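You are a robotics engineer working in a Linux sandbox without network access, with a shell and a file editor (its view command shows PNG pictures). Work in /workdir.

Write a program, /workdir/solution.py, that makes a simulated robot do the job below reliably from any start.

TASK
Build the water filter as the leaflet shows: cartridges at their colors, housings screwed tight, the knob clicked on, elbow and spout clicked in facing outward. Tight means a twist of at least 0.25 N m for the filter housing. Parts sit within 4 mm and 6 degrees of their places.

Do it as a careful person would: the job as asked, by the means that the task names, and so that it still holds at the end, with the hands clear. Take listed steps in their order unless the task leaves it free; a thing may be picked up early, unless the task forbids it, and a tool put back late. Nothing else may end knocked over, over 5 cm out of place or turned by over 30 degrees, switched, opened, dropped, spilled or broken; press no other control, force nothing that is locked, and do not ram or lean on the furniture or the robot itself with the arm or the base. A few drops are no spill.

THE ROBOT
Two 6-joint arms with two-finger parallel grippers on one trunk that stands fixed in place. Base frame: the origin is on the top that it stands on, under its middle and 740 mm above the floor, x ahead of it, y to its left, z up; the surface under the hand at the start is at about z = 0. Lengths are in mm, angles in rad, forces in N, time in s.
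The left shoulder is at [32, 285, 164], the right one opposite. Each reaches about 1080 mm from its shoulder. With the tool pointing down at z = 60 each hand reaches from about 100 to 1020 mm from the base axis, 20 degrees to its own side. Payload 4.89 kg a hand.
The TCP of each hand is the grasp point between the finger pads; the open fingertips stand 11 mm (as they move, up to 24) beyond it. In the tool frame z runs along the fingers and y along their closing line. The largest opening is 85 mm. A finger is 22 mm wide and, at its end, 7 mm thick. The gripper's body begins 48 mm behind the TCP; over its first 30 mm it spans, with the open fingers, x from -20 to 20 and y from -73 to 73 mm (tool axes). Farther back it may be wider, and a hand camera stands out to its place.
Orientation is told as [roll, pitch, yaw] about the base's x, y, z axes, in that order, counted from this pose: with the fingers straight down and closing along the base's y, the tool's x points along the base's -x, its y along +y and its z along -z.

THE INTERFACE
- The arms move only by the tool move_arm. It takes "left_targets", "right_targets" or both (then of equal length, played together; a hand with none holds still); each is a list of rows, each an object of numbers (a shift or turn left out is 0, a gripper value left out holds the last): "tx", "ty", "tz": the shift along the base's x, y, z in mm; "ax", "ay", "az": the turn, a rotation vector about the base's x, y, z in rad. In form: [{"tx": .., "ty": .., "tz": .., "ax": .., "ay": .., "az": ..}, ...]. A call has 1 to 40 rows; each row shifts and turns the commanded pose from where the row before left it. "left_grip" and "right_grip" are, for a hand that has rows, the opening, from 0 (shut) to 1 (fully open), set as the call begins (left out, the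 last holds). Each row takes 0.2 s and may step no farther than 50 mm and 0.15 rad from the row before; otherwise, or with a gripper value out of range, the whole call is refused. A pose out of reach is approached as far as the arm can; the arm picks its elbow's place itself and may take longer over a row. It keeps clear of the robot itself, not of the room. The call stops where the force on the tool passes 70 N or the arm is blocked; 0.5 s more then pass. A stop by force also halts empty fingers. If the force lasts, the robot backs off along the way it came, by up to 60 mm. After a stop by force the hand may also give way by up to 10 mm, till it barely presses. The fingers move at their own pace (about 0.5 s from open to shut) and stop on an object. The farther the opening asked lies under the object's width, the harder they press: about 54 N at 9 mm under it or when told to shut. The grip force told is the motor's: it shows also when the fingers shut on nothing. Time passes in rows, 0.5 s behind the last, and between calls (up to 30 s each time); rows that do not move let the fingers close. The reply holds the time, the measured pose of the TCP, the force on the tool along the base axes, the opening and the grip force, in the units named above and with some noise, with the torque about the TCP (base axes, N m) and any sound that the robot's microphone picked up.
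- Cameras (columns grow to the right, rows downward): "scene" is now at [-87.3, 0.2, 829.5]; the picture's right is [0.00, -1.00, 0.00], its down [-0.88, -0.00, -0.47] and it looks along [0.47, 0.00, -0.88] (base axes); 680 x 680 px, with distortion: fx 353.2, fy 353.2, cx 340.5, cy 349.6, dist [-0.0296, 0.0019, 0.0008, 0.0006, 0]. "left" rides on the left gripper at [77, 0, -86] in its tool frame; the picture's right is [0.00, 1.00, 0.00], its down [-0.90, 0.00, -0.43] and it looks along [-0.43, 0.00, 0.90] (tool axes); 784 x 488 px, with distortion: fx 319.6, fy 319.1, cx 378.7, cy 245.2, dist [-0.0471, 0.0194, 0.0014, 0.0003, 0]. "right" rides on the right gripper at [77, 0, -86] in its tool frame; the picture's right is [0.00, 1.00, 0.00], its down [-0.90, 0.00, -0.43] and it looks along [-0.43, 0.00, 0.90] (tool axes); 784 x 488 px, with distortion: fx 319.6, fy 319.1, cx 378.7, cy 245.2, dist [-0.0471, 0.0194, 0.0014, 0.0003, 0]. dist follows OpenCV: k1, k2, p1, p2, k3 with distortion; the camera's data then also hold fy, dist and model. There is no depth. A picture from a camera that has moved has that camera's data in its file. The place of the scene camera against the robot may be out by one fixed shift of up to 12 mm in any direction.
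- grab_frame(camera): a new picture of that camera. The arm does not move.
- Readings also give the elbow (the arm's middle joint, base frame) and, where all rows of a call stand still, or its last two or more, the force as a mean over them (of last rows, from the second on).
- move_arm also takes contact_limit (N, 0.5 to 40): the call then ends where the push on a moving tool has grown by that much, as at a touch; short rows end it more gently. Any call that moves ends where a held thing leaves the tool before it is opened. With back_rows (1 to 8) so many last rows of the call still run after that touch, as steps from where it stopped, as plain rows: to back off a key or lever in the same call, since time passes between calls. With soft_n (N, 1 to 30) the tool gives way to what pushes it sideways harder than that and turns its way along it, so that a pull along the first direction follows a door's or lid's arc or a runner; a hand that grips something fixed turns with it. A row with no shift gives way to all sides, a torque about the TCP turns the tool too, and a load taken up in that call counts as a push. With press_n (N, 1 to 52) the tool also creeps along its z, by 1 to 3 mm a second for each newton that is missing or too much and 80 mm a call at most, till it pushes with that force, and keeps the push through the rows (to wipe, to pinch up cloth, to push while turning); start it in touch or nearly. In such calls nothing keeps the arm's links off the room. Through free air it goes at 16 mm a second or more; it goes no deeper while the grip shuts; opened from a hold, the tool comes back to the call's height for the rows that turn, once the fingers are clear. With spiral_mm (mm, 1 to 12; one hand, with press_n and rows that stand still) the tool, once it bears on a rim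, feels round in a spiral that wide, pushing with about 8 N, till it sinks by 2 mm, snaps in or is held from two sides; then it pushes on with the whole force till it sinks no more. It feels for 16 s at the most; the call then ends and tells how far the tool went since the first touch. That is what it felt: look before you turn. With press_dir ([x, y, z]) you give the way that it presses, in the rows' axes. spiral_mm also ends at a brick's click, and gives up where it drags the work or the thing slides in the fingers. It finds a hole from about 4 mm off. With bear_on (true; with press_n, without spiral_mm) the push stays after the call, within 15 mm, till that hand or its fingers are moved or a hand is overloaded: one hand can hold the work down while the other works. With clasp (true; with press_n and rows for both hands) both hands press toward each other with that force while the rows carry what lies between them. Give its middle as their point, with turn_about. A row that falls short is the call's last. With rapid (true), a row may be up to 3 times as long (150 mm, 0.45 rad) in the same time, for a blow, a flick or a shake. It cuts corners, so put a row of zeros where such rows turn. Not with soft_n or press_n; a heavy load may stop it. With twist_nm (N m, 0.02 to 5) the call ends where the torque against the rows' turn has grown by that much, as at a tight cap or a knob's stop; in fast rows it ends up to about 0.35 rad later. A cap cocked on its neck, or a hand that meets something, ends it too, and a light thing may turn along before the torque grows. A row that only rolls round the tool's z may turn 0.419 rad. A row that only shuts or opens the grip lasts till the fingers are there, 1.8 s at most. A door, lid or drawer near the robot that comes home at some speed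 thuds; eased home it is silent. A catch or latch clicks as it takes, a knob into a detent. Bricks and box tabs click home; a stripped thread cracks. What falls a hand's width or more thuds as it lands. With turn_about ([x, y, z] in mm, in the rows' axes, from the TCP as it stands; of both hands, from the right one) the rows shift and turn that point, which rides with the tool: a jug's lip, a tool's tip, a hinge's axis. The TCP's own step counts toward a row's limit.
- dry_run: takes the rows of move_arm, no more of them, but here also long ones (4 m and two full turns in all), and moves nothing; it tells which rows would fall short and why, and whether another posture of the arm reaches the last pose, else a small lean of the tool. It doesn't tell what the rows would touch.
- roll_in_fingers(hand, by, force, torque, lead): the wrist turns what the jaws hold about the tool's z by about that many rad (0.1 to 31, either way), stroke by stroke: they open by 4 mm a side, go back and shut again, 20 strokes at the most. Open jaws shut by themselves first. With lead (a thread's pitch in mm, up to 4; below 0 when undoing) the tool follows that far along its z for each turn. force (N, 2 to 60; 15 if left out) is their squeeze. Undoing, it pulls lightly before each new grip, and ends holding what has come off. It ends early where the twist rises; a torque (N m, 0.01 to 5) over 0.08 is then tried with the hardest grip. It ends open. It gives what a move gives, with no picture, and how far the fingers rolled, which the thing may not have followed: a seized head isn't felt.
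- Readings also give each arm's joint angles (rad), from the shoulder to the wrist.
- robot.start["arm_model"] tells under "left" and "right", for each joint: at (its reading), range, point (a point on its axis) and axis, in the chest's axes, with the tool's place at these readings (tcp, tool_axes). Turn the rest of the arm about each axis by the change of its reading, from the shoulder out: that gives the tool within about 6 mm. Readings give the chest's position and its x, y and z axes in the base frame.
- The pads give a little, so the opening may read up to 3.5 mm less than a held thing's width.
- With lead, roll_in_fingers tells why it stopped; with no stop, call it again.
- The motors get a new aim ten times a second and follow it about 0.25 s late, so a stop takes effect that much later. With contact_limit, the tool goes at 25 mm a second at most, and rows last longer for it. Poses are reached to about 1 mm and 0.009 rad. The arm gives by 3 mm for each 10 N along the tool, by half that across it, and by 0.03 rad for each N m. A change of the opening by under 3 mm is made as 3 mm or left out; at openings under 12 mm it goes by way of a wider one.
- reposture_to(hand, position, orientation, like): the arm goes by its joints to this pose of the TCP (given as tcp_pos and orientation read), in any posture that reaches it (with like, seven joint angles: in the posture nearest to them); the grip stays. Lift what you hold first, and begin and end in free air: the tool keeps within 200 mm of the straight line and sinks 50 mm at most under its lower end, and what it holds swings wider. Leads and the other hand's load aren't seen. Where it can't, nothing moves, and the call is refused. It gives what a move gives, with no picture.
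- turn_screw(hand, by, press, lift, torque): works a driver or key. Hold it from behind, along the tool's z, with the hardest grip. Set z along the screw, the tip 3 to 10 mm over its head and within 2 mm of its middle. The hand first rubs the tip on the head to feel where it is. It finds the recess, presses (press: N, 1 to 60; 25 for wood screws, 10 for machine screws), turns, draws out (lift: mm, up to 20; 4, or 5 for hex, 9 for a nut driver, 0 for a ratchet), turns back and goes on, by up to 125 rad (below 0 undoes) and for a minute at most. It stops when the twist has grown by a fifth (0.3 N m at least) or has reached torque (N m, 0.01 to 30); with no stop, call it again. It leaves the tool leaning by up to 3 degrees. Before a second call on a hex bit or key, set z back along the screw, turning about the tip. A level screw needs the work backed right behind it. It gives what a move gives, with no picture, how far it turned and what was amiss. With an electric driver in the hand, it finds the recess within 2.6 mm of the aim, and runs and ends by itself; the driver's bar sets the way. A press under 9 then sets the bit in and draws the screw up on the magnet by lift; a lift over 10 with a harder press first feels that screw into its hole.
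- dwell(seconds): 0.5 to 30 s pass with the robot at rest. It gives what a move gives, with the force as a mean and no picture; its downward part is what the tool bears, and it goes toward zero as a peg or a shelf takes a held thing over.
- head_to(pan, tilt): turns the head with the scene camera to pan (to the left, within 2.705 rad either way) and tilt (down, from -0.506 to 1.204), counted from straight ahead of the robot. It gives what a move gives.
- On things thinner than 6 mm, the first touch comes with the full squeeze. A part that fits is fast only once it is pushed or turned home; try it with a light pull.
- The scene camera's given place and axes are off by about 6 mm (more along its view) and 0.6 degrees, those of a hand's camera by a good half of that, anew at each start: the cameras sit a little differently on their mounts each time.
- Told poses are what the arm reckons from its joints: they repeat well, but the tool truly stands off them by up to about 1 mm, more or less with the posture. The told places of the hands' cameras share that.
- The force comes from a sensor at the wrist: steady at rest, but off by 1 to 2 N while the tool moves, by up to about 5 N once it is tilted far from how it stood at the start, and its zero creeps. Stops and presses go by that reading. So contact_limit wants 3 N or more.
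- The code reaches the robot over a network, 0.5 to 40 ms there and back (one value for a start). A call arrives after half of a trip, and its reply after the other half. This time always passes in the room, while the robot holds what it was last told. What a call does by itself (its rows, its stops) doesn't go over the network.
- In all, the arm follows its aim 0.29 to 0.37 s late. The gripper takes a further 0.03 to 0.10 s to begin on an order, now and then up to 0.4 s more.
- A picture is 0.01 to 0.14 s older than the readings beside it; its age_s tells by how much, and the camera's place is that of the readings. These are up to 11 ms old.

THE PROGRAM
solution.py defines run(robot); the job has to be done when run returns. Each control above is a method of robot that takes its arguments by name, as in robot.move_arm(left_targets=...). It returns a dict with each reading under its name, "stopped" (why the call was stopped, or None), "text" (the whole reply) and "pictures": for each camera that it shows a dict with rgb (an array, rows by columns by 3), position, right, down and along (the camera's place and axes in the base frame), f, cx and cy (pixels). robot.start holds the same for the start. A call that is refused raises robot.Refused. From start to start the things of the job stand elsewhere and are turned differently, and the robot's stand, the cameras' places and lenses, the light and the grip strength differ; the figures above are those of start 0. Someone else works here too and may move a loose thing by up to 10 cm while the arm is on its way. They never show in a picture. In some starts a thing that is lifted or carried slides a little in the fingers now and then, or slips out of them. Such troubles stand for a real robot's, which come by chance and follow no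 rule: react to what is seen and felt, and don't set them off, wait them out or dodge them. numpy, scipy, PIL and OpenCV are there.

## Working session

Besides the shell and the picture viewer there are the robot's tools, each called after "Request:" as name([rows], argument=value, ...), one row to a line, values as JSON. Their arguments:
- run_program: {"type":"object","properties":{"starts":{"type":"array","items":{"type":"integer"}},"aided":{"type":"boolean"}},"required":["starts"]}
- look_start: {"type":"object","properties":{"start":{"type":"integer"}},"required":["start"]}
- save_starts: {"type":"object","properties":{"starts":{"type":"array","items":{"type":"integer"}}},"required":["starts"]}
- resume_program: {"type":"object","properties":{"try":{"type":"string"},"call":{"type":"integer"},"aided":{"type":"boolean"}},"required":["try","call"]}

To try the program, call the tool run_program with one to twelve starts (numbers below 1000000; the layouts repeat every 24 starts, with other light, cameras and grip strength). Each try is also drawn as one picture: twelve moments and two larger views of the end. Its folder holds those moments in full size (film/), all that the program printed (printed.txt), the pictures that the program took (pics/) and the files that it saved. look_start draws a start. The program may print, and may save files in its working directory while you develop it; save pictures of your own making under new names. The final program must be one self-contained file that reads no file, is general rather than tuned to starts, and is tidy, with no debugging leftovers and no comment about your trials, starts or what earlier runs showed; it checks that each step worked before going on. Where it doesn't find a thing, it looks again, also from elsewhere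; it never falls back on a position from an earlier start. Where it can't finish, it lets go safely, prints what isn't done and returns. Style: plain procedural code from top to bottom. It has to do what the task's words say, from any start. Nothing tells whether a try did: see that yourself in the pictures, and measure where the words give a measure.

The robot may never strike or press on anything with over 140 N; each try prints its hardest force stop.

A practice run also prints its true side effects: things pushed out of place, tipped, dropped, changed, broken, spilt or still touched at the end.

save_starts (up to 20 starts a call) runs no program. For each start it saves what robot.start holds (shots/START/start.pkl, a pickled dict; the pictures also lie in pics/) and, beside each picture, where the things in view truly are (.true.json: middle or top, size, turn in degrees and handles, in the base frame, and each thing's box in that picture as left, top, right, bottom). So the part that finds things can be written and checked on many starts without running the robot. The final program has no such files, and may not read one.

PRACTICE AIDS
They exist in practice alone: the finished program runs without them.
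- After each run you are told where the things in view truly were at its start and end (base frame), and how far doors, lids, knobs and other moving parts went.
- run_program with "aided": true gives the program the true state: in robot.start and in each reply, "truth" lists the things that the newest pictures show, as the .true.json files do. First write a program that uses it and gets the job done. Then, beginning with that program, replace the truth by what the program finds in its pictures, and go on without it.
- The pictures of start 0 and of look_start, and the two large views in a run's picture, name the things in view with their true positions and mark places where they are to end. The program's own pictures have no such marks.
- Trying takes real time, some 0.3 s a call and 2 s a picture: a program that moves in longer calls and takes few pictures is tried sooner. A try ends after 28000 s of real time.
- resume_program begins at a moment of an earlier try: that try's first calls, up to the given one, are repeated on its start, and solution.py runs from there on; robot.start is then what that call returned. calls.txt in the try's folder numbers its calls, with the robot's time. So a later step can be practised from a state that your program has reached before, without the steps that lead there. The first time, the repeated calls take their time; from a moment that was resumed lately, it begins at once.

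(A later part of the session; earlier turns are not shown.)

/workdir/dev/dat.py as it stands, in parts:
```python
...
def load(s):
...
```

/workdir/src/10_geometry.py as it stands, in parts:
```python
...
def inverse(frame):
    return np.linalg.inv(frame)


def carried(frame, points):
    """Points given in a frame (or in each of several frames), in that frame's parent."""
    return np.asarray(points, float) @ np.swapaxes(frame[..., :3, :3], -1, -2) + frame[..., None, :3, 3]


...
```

```bash
cd /workdir && cat src/90_steps.py dev/shim.py dev/mk.sh dev/rp.py dev/vlib.py dev/load.py dev/x7.py dev/sum.sh
```

```text
# ---------------------------------------------------------------- fastening the parts

TIGHT_TWIST, LEAST_TWIST = 0.6, 0.42


def come_over(job, hold, turn=0.0):
    """Brings a hand over the newest part and measures that. Gives the hand, its pose for the hold and how far it can turn."""
    for _ in range(3):
        hand, tool, reach = plan_stroke(job, hold, turn)
        come_near(job, hand, tool, hold["opening"])
        inspect(job, hand)
        tool = grasp_like(job, newest_part(job), hold, tool)
        if tool is not None:
            return hand, tool, reach
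    raise RuntimeError("the %s does not stay where it is" % job["parts"][-1][0])


def turn_part(job, hand, angle, step, **options):
    """Turns the hand with the newest part about that part's axis. Tells why it was stopped, if it was."""
    axes, before = newest_part(job)["pose"], tool_now(job, hand)
    angles = np.linspace(0, angle, int(abs(angle) / step) + 2)
    goals = axes @ spin(np.r_[angles[1:], angle, angle]) @ inverse(axes) @ job["aim"][hand]
    stopped = move(job, hand, goals, **options)
    reseat(job, job["parts"][-1][1] @ spin(turn_between(before, tool_now(job, hand))[2]))
    log("  turn", round(angle, 2), (tool_now(job, hand) - before)[:3, 3], job["reading"][hand + "_force"], job["reading"][hand + "_torque"], (stopped or "")[:40])
    return stopped


def touch_top(job):
    """Sets shut fingertips on the top of the newest part. Gives the hand and how far the TCP is over the part's foot."""
    top = bounds(SHAPES[job["parts"][-1][0]])[1][2]
    hand, tool, _ = come_over(job, new_hold((0, 0, top + PAD_DEPTH), 0, gap=0))
    go_straight(job, hand, backed(tool, 14), within=0.8)
    feel_way(job, hand, backed(tool, -14), 0.8)
    return hand, top + fingertip(0)


def settle_ring(job):
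    """Looks whether the newest ring lies flat round its boss. If not, fingertips spread it off the boss's top and press it down."""
    for presses in itertools.count():
        found = inspect(job, job["working hand"])
        if found[2, 3] < DECK + 7 and found[2, 2] > np.cos(0.17):
            return
        if presses == 6:
            raise RuntimeError("a ring does not lie flat")
        # The part's x is taken toward its low side, and the fingers close along that.
        reseat(job, pose(job["parts"][-1][1][:3, 3], (0, 0, heading(found[:3, 2]))))
        low_side = (job["base"]["pose"] @ job["parts"][-1][1])[:3, 0]
        hand, tool, _ = come_over(job, new_hold((0, 0, 50), 44, turns=SQUARE[:1], gap=0))
        over_boss = raised(tool, BOSS_TOP + 1 + fingertip(22) - tool[2, 3])
        if found[2, 3] + RING_WALL * length(found[:2, 2]) > BOSS_TOP - 2:
            grip(job, hand, 16)
            go_straight(job, hand, raised(over_boss, 25), within=0.6)
            feel_way(job, hand, over_boss)
            grip(job, hand, 31)
        beside_boss = shifted(over_boss, 0.7 * low_side)
        go_straight(job, hand, raised(beside_boss, 15), within=0.4)
        grip(job, hand, 44)
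        feel_way(job, hand, raised(beside_boss, DECK + 6 + fingertip(44) - beside_boss[2, 3]), limit=20)
        let_go(job, hand, 52)


def facing_error(job):
    kind, seat = job["parts"][-1]
    return wrapped(FACING[kind] - heading(seat[:3, 0]))


def turn_outward(job):
    kind = job["parts"][-1][0]
    hold = TOP_GRIPS[kind]
    for _ in range(6):
        hand, tool, reach = come_over(job, hold, facing_error(job))
        log("facing", round(57.3 * facing_error(job), 1), round(57.3 * reach))
        if abs(facing_error(job)) < 0.03:
            return
        close_on(job, hand, kind, hold, tool)
        turn_part(job, hand, np.clip(facing_error(job), -abs(reach) - 0.05, abs(reach) + 0.05), 0.1, twist_nm=0.3)
        let_go(job, hand, hold["opening"])
    raise RuntimeError("the %s does not turn outward" % kind)


def click_in(job):
    """Turns the newest part outward if it has a facing, and presses it ever harder until it is heard to snap."""
    kind = job["parts"][-1][0]
    if kind in FACING:
        turn_outward(job)
    if kind == "spout":
        hand, tool, _ = come_over(job, TOP_GRIPS[kind])
        close_on(job, hand, kind, TOP_GRIPS[kind], tool)
        over_foot = tool[2, 3] - job["parts"][-1][1][2, 3]
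    else:
        hand, over_foot = touch_top(job)
    for force in 20, 35, 50:
        move(job, hand, [job["aim"][hand]] * 10, press_n=force)
        snapped = "heard: snap" in job["reading"]["text"]
        foot = tool_now(job, hand)[2, 3] - over_foot
        log("press", force, snapped, round(foot, 2), job["reading"][hand + "_force"])
        if snapped:
            break
    let_go(job, hand, TOP_GRIPS[kind]["opening"] if kind == "spout" else 0)
    if not snapped and foot > SEATS[kind][2] + 0.8:
        raise RuntimeError("the %s does not click in" % kind)
    reseat(job, levelled(job["parts"][-1][1], SEATS[kind][2]))
    inspect(job, hand)
    if kind in FACING and abs(facing_error(job)) > 0.09:
        print("The %s faces %.0f degrees aside." % (kind, np.degrees(facing_error(job))))


def screw_stroke(job, turn):
    """Turns the housing as far as one hold allows, pressing lightly. Tells whether its twist rose."""
    hold = TOP_GRIPS["housing"]
    hand, tool, reach = come_over(job, hold, turn)
    close_on(job, hand, "housing", hold, tool)
    stopped = turn_part(job, hand, reach, 0.1, press_n=8, twist_nm=0.15 if turn < 0 else 1.0)
    seat = job["parts"][-1][1]
    height = seat[2, 3] + tool_now(job, hand)[2, 3] - tool[2, 3]
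    reseat(job, levelled(seat, np.clip(height, SEATS["housing"][2], SEATS["housing"][1])))
    let_go(job, hand, hold["opening"])
    return bool(stopped)


def screw_tight(job):
    """Screws the housing down clockwise, makes sure that it is at the deck, and tightens it in small steps."""
    for _ in range(14):
        if screw_stroke(job, -6.0):
            hand, over_foot = touch_top(job)
            foot = tool_now(job, hand)[2, 3] - over_foot
            log("housing foot", round(foot, 2))
            let_go(job, hand, 0)
            reseat(job, levelled(job["parts"][-1][1], foot))
            if foot < SEATS["housing"][2] + 2.5:
                break
            # It has caught askew.
            screw_stroke(job, 3.0)
    else:
        raise RuntimeError("the housing does not screw down")
    hold = TOP_GRIPS["housing"]
    hand, tool, reach = come_over(job, hold, -0.8)
    at_rest, twist = job["reading"][hand + "_torque"][2], 0.0
    close_on(job, hand, "housing", hold, tool)
    for _ in range(int(-reach / 0.02)):
        turn_part(job, hand, -0.02, 0.03, press_n=16)
        twist = max(twist, job["reading"][hand + "_torque"][2] - at_rest)
        if twist > TIGHT_TWIST:
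            break
    let_go(job, hand, hold["opening"])
    if twist < LEAST_TWIST:
        raise RuntimeError("the housing does not get tight")


# ---------------------------------------------------------------- the job

STEPS = ([("elbow", INLET)] + [("ring", boss) for boss in BOSSES] + list(zip(CARTRIDGES, BOSSES))
         + [("housing", boss) for boss in BOSSES] + [("knob", STEM), ("spout", OUTLET)])


def make_way(job):
    """Moves each part to a better spot now that could not be brought well to the base when its turn comes."""
    parts, gone = list(job["parts"]), []
    for kind, site in STEPS[len(parts):]:
        later = with_parts(job, parts, gone)
        things, seats = things_like(later, kind), seats_at(later, kind, site)
        pick, merit = plan_move(later, picks_of(later, things, GRIPS[kind]), seats)
        gone.append(pick and pick["thing"])
        if merit < FAIR_MERIT and kind != "ring":
            holds, places = GRIPS[kind] + SPARE_GRIPS.get(kind, []), better_places(job, later, kind, seats)
            if plan_move(job, picks_of(job, things, holds), places)[1] > merit + 3:
                log("shift", kind, merit)
                hand = fetch(job, things, holds, places)
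                gone[-1] = job["held"][hand]
                put_on_table(job, hand, places)
        parts.append((kind, pose(site + (SEATS[kind][2],)) @ spin(FACING.get(kind, 0))))


def new_job(robot):
    job = dict(robot=robot, reading=robot.start, things=[], base=new_thing("base"), parts=[], calibrated=False, surveys=0,
               mounts={camera: pose() for camera in ("scene", *SIDE)}, tints={}, held=dict.fromkeys(SIDE))
    job["opening"] = {hand: robot.start[hand + "_gripper_width"] for hand in SIDE}
    job["aim"] = {hand: tool_now(job, hand) for hand in SIDE}
    # Until the table has been seen: where there may be walls and the leaflet.
    job["walls"] = [new_thing("walls", solids=[block("", (775, -2000, -100), (2000, 2000, 2000)),
                                               block("", (-500, 640, -100), (2000, 2000, 2000)),
                                               block("", (600, -400, 0), (800, 400, 270))])]
    job["self margin"], job["working hand"] = 10, "left"
    return job


def run(robot):
    job, done = new_job(robot), 0
    watch(job)
    for _ in range(8):
        try:
            survey(job)
            make_way(job)
            for kind, site in STEPS[done:]:
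                log("== step", done, kind, job["reading"]["t"])
                if len(job["parts"]) == done:
                    hand = fetch(job, things_like(job, kind), GRIPS[kind], seats_at(job, kind, site))
                    put_on_base(job, hand, site)
                if kind == "ring":
                    settle_ring(job)
                elif kind in CARTRIDGES:
                    inspect(job, job["working hand"])
                elif kind == "housing":
                    screw_tight(job)
                else:
                    click_in(job)
                done += 1
            break
        except (RuntimeError, robot.Refused) as trouble:
            print("Trouble: %s. Looking again." % trouble)
            log("TROUBLE", trouble, "|", job["reading"].get("stopped"), tool_now(job, job["working hand"])[:3, 3])
            try:
                get_clear(job)
            except (RuntimeError, robot.Refused) as trouble:
                print("Trouble: %s." % trouble)
    for hand in job["working hand"], OTHER[job["working hand"]]:
        try:
            park(job, hand)
        except (RuntimeError, robot.Refused) as trouble:
            print("The %s arm stays where it is: %s." % (hand, trouble))
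    print("Not done: " + ", ".join(kind for kind, _ in STEPS[done:]) if STEPS[done:] else "The filter is built.")


np.set_printoptions(precision=2, suppress=True, linewidth=250)
import pickle, time
DEV = dict(calls=0, truth={}, t0=time.time())
def log(*a):
    with open('log.txt', 'a') as f: print('%4d' % DEV['calls'], *a, file=f)
    if DEV.get('job') and str(a[0]).startswith(('== step', 'TROUBLE', 'fetch')):
        pickle.dump({k: v for k, v in DEV['job'].items() if k not in ('robot', 'reading')}, open('job%d.pkl' % DEV['calls'], 'wb'))
class Watched:
    def __init__(s, r): s.r = r; s.Refused = r.Refused; s.start = r.start
    def __getattr__(s, n):
        def f(**k):
            DEV['calls'] += 1
            r = getattr(s.r, n)(**k)
            if n == 'grab_frame': DEV.setdefault('seen', []).append((DEV['calls'], r.get('truth') or []))
            if n == 'grab_frame' and r.get('truth') and DEV['job']['parts'] and k['camera'] != 'scene':
                at = (DEV['job']['base']['pose'] @ DEV['job']['parts'][-1][1])[:2, 3]; w = DEV['job']['parts'][-1][0].split()[-1]
                for t in r['truth']:
                    if w in t['name'] and length(t['centre'][:2] - at) < 40: log('      truth', w, t['centre'], 'tilt', t['tilt'], 'yaw', t['yaw'])
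            if n == 'grab_frame':
                p = dict(r['pictures'][k['camera']]); p.pop('rgb')
                with open('frames.pkl', 'ab') as g: pickle.dump(dict(call=DEV['calls'], camera=k['camera'], pic=p, truth=r.get('truth'), before={a: b for a, b in DEV['job']['reading'].items() if a not in ('pictures', 'truth', 'text', 'arm_model')}, job={a: DEV['job'][a] for a in ('mounts', 'tints', 'parts', 'held', 'base')}, things=[(t['kind'], t['pose']) for t in DEV['job']['things']]), g)
            if 'heard' in r.get('text', ''): log('   HEARD', r['text'][r['text'].index('heard'):][:60].replace('\n', ' '))
            return r
        return f
def watch(job):
    DEV['job'] = job; job['robot'] = Watched(job['robot'])
cd /workdir; cat src/*.py dev/shim.py $1 > solution.py; python3 -m pyflakes solution.py 2>/dev/null; python3 -c "import ast;ast.parse(open('solution.py').read())"
exec(open('/workdir/dev/vlib.py').read())
import os,copy
def frames(run):
    run=sorted(glob.glob('/workdir/runs/%s*'%run))[0];F=[]
    with open(run+'/frames.pkl','rb') as f:
        while True:
            try: x=pickle.load(f)
            except EOFError: break
            x['run']=run;F.append(x)
    names=sorted((int(n.split('_')[0]),n) for n in os.listdir(run+'/pics') if n.endswith('.png') and not n.startswith('000'))
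    for x,(i,n) in zip(F,names): x['file']=run+'/pics/'+n;assert x['camera'] in n,(x['call'],n)
    return {x['call']:x for x in F}
RECAL=pickle.load(open('/workdir/view/mounts.pkl','rb'))
def job_at(x):
    job=fakejob();job.update(copy.deepcopy(x['job']));job['reading']=x['before']
    job['things']=[job['base'] if k=='base' else new_thing(k,p) for k,p in x['things'] if k!='unseen']
    set_parts(job,job['parts']);job['mounts']=copy.deepcopy(RECAL.get(x['run'],job['mounts']))
    for u in job['held'].values():
        if u: u['solids']=SHAPES[u['kind']]
    job['table']=np.array([0,-600.]),np.array([740,600.])
    return job
def pic_at(job,x):
    return read_picture(job,x['camera'],dict(x['pic'],rgb=cv2.imread(x['file'])[:,:,::-1].copy()))
def look_at(F,c):
    x=F[c];job=job_at(x);P=[pic_at(job,x)]
    if c+1 in F: P.append(pic_at(job,F[c+1]))
    h=x['camera'];held=job['held'].get(h)
    if held is not None: held['pose']=tool_now(job,h)@held['in hand']
    return job,P,h,held
def truth_of(x,name): return [t for t in x['truth'] or [] if name in t['name']]
exec(open('/workdir/dev/load.py').read())
sys.path.insert(0,'/workdir/dev')
from dat import load
import time
KIND={'water filter base':'base','seal ring':'ring','white filter cartridge':'white cartridge','black filter cartridge':'black cartridge','green filter cartridge':'green cartridge','filter housing':'housing','inlet elbow':'elbow','flow knob':'knob','filter spout':'spout','water filter leaflet':'leaflet','spout holder':'holder','seal rest':'rest'}
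def fakejob():
    job=dict(things=[],walls=[],opening=dict(left=85,right=85),held=dict(left=None,right=None),mounts={c:pose() for c in('scene','left','right')},tints={})
    job['self margin']=10
    return job
def pics_of(job,d):
    out=[]
    for x in d:
        job['reading']=x['before'];p=read_picture(job,x['camera'],x['pic']);p['tag']=x['tag'];p['reading']=x['before'];out.append(p)
    return out
def truth_pose(t):
    k=KIND[t['name']];c=t['centre']
    if k=='leaflet': return pose(c[:2]+[0],(0,0,D(t['yaw'])))@pose((0,-96,4.7),(-.524,0,0))
    return pose(c[:2]+[t['foot_top_z'][0]],(0,0,D(t['yaw'])))
def drawn(job,p,things,scale=2,crop=None,mask=False,others=()):
    im=np.clip(p['smooth'][:,:,::-1]*1.3,0,255).astype(np.uint8)
    if mask: im[~p['free']]=im[~p['free']]//2+np.uint8([60,0,60])
    im=cv2.resize(im,None,fx=scale,fy=scale,interpolation=cv2.INTER_CUBIC);U=[]
    for t in things:
        P,q,n,w=match_outline(job,p,t,[o for o in others if o is not t],2)
        u=pixels_of(p,carried(inverse(camera_pose(job,p))@t['pose'],P));r=((u-q)*n).sum(1);U.append(u)
        for a,b,c in zip(u,r,w): cv2.circle(im,tuple((((a+.5)*scale-.5)*16).astype(int).tolist()),14,(255,80,0) if c<.2 else (0,255,0) if abs(b)<.6 else (0,0,255),-1,cv2.LINE_AA,4)
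    if crop:
        U=np.vstack(U);c=((U.min(0)+U.max(0))/2*scale).astype(int) if len(U) else np.array([0,0])
        im=cv2.getRectSubPix(im,crop,(float(c[0]),float(c[1])))
    return im
def sheet(ims,cols,name='a'):
    H=max(i.shape[0] for i in ims);W=max(i.shape[1] for i in ims)
    ims=[cv2.copyMakeBorder(i,0,H-i.shape[0],0,W-i.shape[1],0) for i in ims]
    while len(ims)%cols: ims.append(np.zeros_like(ims[0]))
    cv2.imwrite('/workdir/view/'+name+'.png',np.vstack([np.hstack(ims[i:i+cols]) for i in range(0,len(ims),cols)]))
import glob,sys,pickle
for _f in sorted(glob.glob('/workdir/src/*.py')): exec(compile(open(_f).read(),_f,'exec'))
np.set_printoptions(precision=2, suppress=True, linewidth=170)
D=np.radians
def log(*a): pass

# deliberate drops, to collect pictures of dropped things
_move = move
def move(job, hand, goals, *a, **k):
    if DEV.get('drop') and job['held'][hand] is not None and len(goals) > 4:
        n = int(DEV.pop('drop') * (len(goals) - 2)) + 1
        _move(job, hand, goals[:n], *a, **k)
        log('DROP', job['held'][hand]['kind'], tool_now(job, hand)[:3, 3])
        DEV['at'] = tool_now(job, hand)[:3, 3]
        _move(job, hand, goals[n:n + 3] + [goals[min(n + 2, len(goals) - 1)]] * 5, opening=min(85, job['opening'][hand] + 12))
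        job['held'][hand] = None
        return 'dropped'
    return _move(job, hand, goals, *a, **k)
def run(robot):
    job = new_job(robot); watch(job); survey(job)
    rng = np.random.default_rng(int(abs(job['base']['pose'][0, 3] * 1000)))
    steps = [STEPS[i] for i in rng.permutation([0, 11, 7, 10, 1, 4, 4 + rng.integers(1, 3)])]
    for kind, site in steps:
        log('== step', kind)
        try:
            hand = fetch(job, things_like(job, kind), GRIPS[kind] + SPARE_GRIPS.get(kind, []), free_places(job, kind))
            before = copy.deepcopy({k: v for k, v in job.items() if k not in ('robot', 'reading')})
            DEV['drop'] = rng.uniform(0.2, 1.0)
            carry_over(job, hand, seats_at(job, kind, site))
            log('no drop')
        except (RuntimeError, robot.Refused) as e:
            log('TROUBLE', e)
        DEV.pop('drop', None)
        try:
            get_clear(job)
            first = DEV['calls']
            if 'at' not in DEV:
                survey(job); continue
            at = DEV.pop('at')
            try: survey(job)
            except RuntimeError as e: log('TROUBLE', e)
            job['things'] = besides(job['things'], UNSEEN) + [UNSEEN]
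            second = DEV['calls']
            name = {'elbow': 'inlet elbow', 'spout': 'filter spout', 'housing': 'filter housing', 'knob': 'flow knob', 'ring': 'seal ring'}.get(kind) or kind.replace(' ', ' filter ')
            T = [t for c, ts in DEV['seen'] if c > first for t in ts if t['name'] == name]
            old = [carried(t['pose'], middle_of(t['solids']))[0] for t in before['things'] if t['kind'] == kind]
            T = [t for t in T if all(length(t['centre'] - o) > 8 for o in old)]
            if T:
                t = min(T, key=lambda t: length(t['centre'][:2] - at[:2]))
                log('   landed', t['centre'], t['tilt'])
                hand = 'left' if t['centre'][1] > 0 else 'right'
                for yaw in -2.1, 0, 2.1:
                    look_down_at(job, hand, np.array(t['centre']), 170, yaw)
            pickle.dump(dict(before=before, kind=kind, first=first, second=second, last=DEV['calls'], truth=t if T else None, at=at), open('case%d.pkl' % first, 'wb'))
            job['things'] = besides(job['things'], UNSEEN)
        except (RuntimeError, robot.Refused) as e:
            log('TROUBLE', e)
import copy
# usage: sum.sh RUN
for d in /workdir/runs/$1_start*; do echo "--- $(basename $d): $(tail -1 $d/printed.txt)"; grep -E "TROUBLE|shift|drag|survey \['|HEARD" $d/log.txt | grep -v "snap" | cut -c1-${2:-110}; done
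```

```bash
cd /workdir && cat > dev/d0.py <<'EOF'
exec(open('/workdir/dev/rp.py').read())
for f in sorted(glob.glob('runs/045_start*/case*.pkl'),key=lambda f:(f.split('/')[1],int(f.split('case')[1][:-4]))):
    c=pickle.load(open(f,'rb'));t=c['truth'];b=c['before']['base']['pose']
    print(f[14:],c['kind'],c['second'],c['last'],'at',c['at'].round(),None if t is None else (carried(inverse(b),t['centre'])[0].round(),t['tilt']))
print(t)
EOF
python3 dev/d0.py; cat dev/v4.py; nproc
```

```text
48/case77.pkl knob 92 98 at [231. 119. 121.] (array([130., -50.,  41.]), 0)
48/case199.pkl green cartridge 215 222 at [190. 108. 178.] (array([ 104., -148.,   18.]), 90)
48/case235.pkl ring 250 257 at [ 313. -292.  100.] (array([-293., -131.,   20.]), 0)
48/case269.pkl white cartridge 284 290 at [230. -74. 202.] (array([ -62., -150.,   19.]), 90)
50/case79.pkl ring 110 116 at [242. 106. 145.] (array([-55., -25.,  33.]), 0)
50/case127.pkl green cartridge 157 163 at [575. 353. 224.] (array([ 21., 436.,  18.]), 90)
50/case226.pkl white cartridge 258 264 at [258. 243. 154.] (array([-151.,  142.,   18.]), 90)
50/case325.pkl knob 355 361 at [393. -88. 104.] (array([176., -81.,  13.]), 88)
51/case49.pkl ring 64 71 at [ 246. -101.  116.] (array([-32., -56.,  25.]), 66)
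51/case147.pkl knob 181 187 at [ 406. -345.  116.] (array([ 135., -442.,   13.]), 88)
51/case233.pkl black cartridge 248 255 at [374. 263. 198.] (array([ 38., 160.,  18.]), 90)
51/case266.pkl white cartridge 281 288 at [304.  58. 146.] (array([-72., 200.,  19.]), 90)
57/case126.pkl ring 161 168 at [227.   0. 126.] (array([-61., -27.,  33.]), 0)
57/case180.pkl white cartridge 213 219 at [331. 189. 137.] (array([ 12., 121.,  19.]), 90)
57/case234.pkl knob 266 272 at [ 420. -125.   92.] (array([ 167., -158.,   11.]), 0)
58/case45.pkl ring 75 81 at [313.  63. 132.] (array([-28.,  46.,  33.]), 0)
58/case93.pkl housing 108 115 at [410. 192. 243.] (array([-267.,  -31.,   28.]), 91)
58/case127.pkl black cartridge 157 163 at [496. 312. 393.] (array([-331.,  113.,   45.]), 0)
58/case175.pkl knob 192 199 at [411. -19.  92.] (array([-12., 182.,  11.]), 0)
58/case211.pkl white cartridge 228 234 at [226. 390. 391.] (array([191., 360.,  19.]), 90)
60/case44.pkl housing 59 66 at [262. 123. 271.] (array([-71., 219.,  28.]), 91)
60/case77.pkl white cartridge 92 99 at [210. 126. 206.] (array([ 36., 158.,  19.]), 90)
60/case139.pkl black cartridge 156 163 at [400. 317. 231.] (array([ 95., 105.,  19.]), 90)
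60/case179.pkl ring 211 218 at [218.  70. 130.] (array([-104.,  -38.,   41.]), 31)
62/case78.pkl black cartridge 93 100 at [357.  88. 207.] (array([143., 152.,  19.]), 90)
62/case147.pkl ring 163 170 at [ 320. -177.  100.] (array([ -79., -207.,   12.]), 23)
62/case185.pkl white cartridge 202 209 at [238.  93. 171.] (array([-54.,  86.,  34.]), 66)
62/case222.pkl knob 237 244 at [495. -45.  84.] (array([ 105., -167.,   13.]), 88)
65/case135.pkl knob 152 159 at [ 390. -237.   78.] (array([ 165., -249.,   11.]), 180)
65/case172.pkl housing 188 195 at [344. 230. 226.] (array([ 39., 343.,  29.]), 91)
65/case206.pkl black cartridge 221 228 at [364.  88. 190.] (array([-39., 220.,  19.]), 90)
65/case242.pkl ring 257 264 at [193. -76. 117.] (array([-77., -87.,   3.]), 0)
{'name': 'seal ring', 'centre': [205.0, -81.0, 3.0], 'size': [54.0, 54.0, 5.0], 'yaw': -10.0, 'tilt': 0, 'foot_top_z': [0.0, 5.0]}
exec(open('/workdir/dev/vlib.py').read())
GRIPS=globals().get('GRIPS',['housing','ring','spout','elbow','knob']+CARTRIDGES)
ORDER=['holder','rest']+['housing']*3+CARTRIDGES[::-1]+['ring']*3+['elbow','knob','spout']
def one(s):
    d,th=load(s);job=fakejob();t0=time.time();P=pics_of(job,d);t1=time.time()
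    job['table']=find_table(job,P[0]);out=[];known=[]
    leaf=find_thing(job,P[:1],new_thing('leaflet'),[]);base=find_thing(job,P[:1],new_thing('base'),[leaf]);b0=base['pose']
    sh=calibrate(job,[p for p in P if p['tag']=='cal'],base)
    s2=fit_outline(job,P[:1],base,ON_TABLE*1e-4,cameras=['scene'],reaches=(10,8,5,3,2,2))
    for p in P: mask_robot(job,p)
    job['table']=find_table(job,P[0]);leaf=find_thing(job,P,new_thing('leaflet'),[base])
    known=[leaf,base,new_thing('prop',leaf['pose']@inverse(RESTING['leaflet'][0]))]
    for k in ORDER:
        t=find_thing(job,P,new_thing(k),known)
        if t is None: out.append(k+' MISSING')
        else: known.append(t)
    for t in known[:2]+known[3:]:
        k=t['kind'];c=carried(t['pose'],middle_of(t['solids']) if k!='leaflet' else (0,1,0))[0]
        if k=='leaflet': c+=96*unit(t['pose'][:3,1]*(1,1,0))
        e,tr=min(((length(c[:2]-x['centre'][:2]),x) for x in th if KIND[x['name']]==k),key=lambda a:a[0])
        th.remove(tr);tilt=np.degrees(np.arccos(t['pose'][2,2]));f=''
        if k!='leaflet' and abs(tilt-tr['tilt'])>2: f+=' TILT%.0f/%d'%(tilt,tr['tilt'])
        if k in('base','spout','elbow'):
            dy=np.degrees(wrapped(heading(t['pose'][:3,0])-D(tr['yaw'])-np.pi*(k=='elbow')))
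            if abs(dy)>3: f+=' YAW%.0f'%dy
        if k=='housing' and tr['tilt']: f+=['',' FLIP'][int(np.cos(heading(t['pose'][:3,2])-D(tr['yaw']))<0)]
        if t['leans']: f+=' LEANS'
        if e>2.5 or f: out.append('%s%.0f%s'%(k[:3],e,f))
    return s,'%d %.0fs cal %.2f %.2f | '%(s,time.time()-t1,sh.min(),s2[0,0]/s2[1,0])+' '.join(out),(job['mounts'],known,job['table'])
if __name__=='__main__':
    import multiprocessing as mp,os
    f='/workdir/data/found.pkl';R=pickle.load(open(f,'rb')) if os.path.exists(f) else {}
    with mp.Pool(2) as pool:
        for s,txt,known in pool.imap(one,list(map(int,sys.argv[1:])) or range(24)): print(txt,flush=True);R[s]=known
    pickle.dump(R,open(f,'wb'))
2
```

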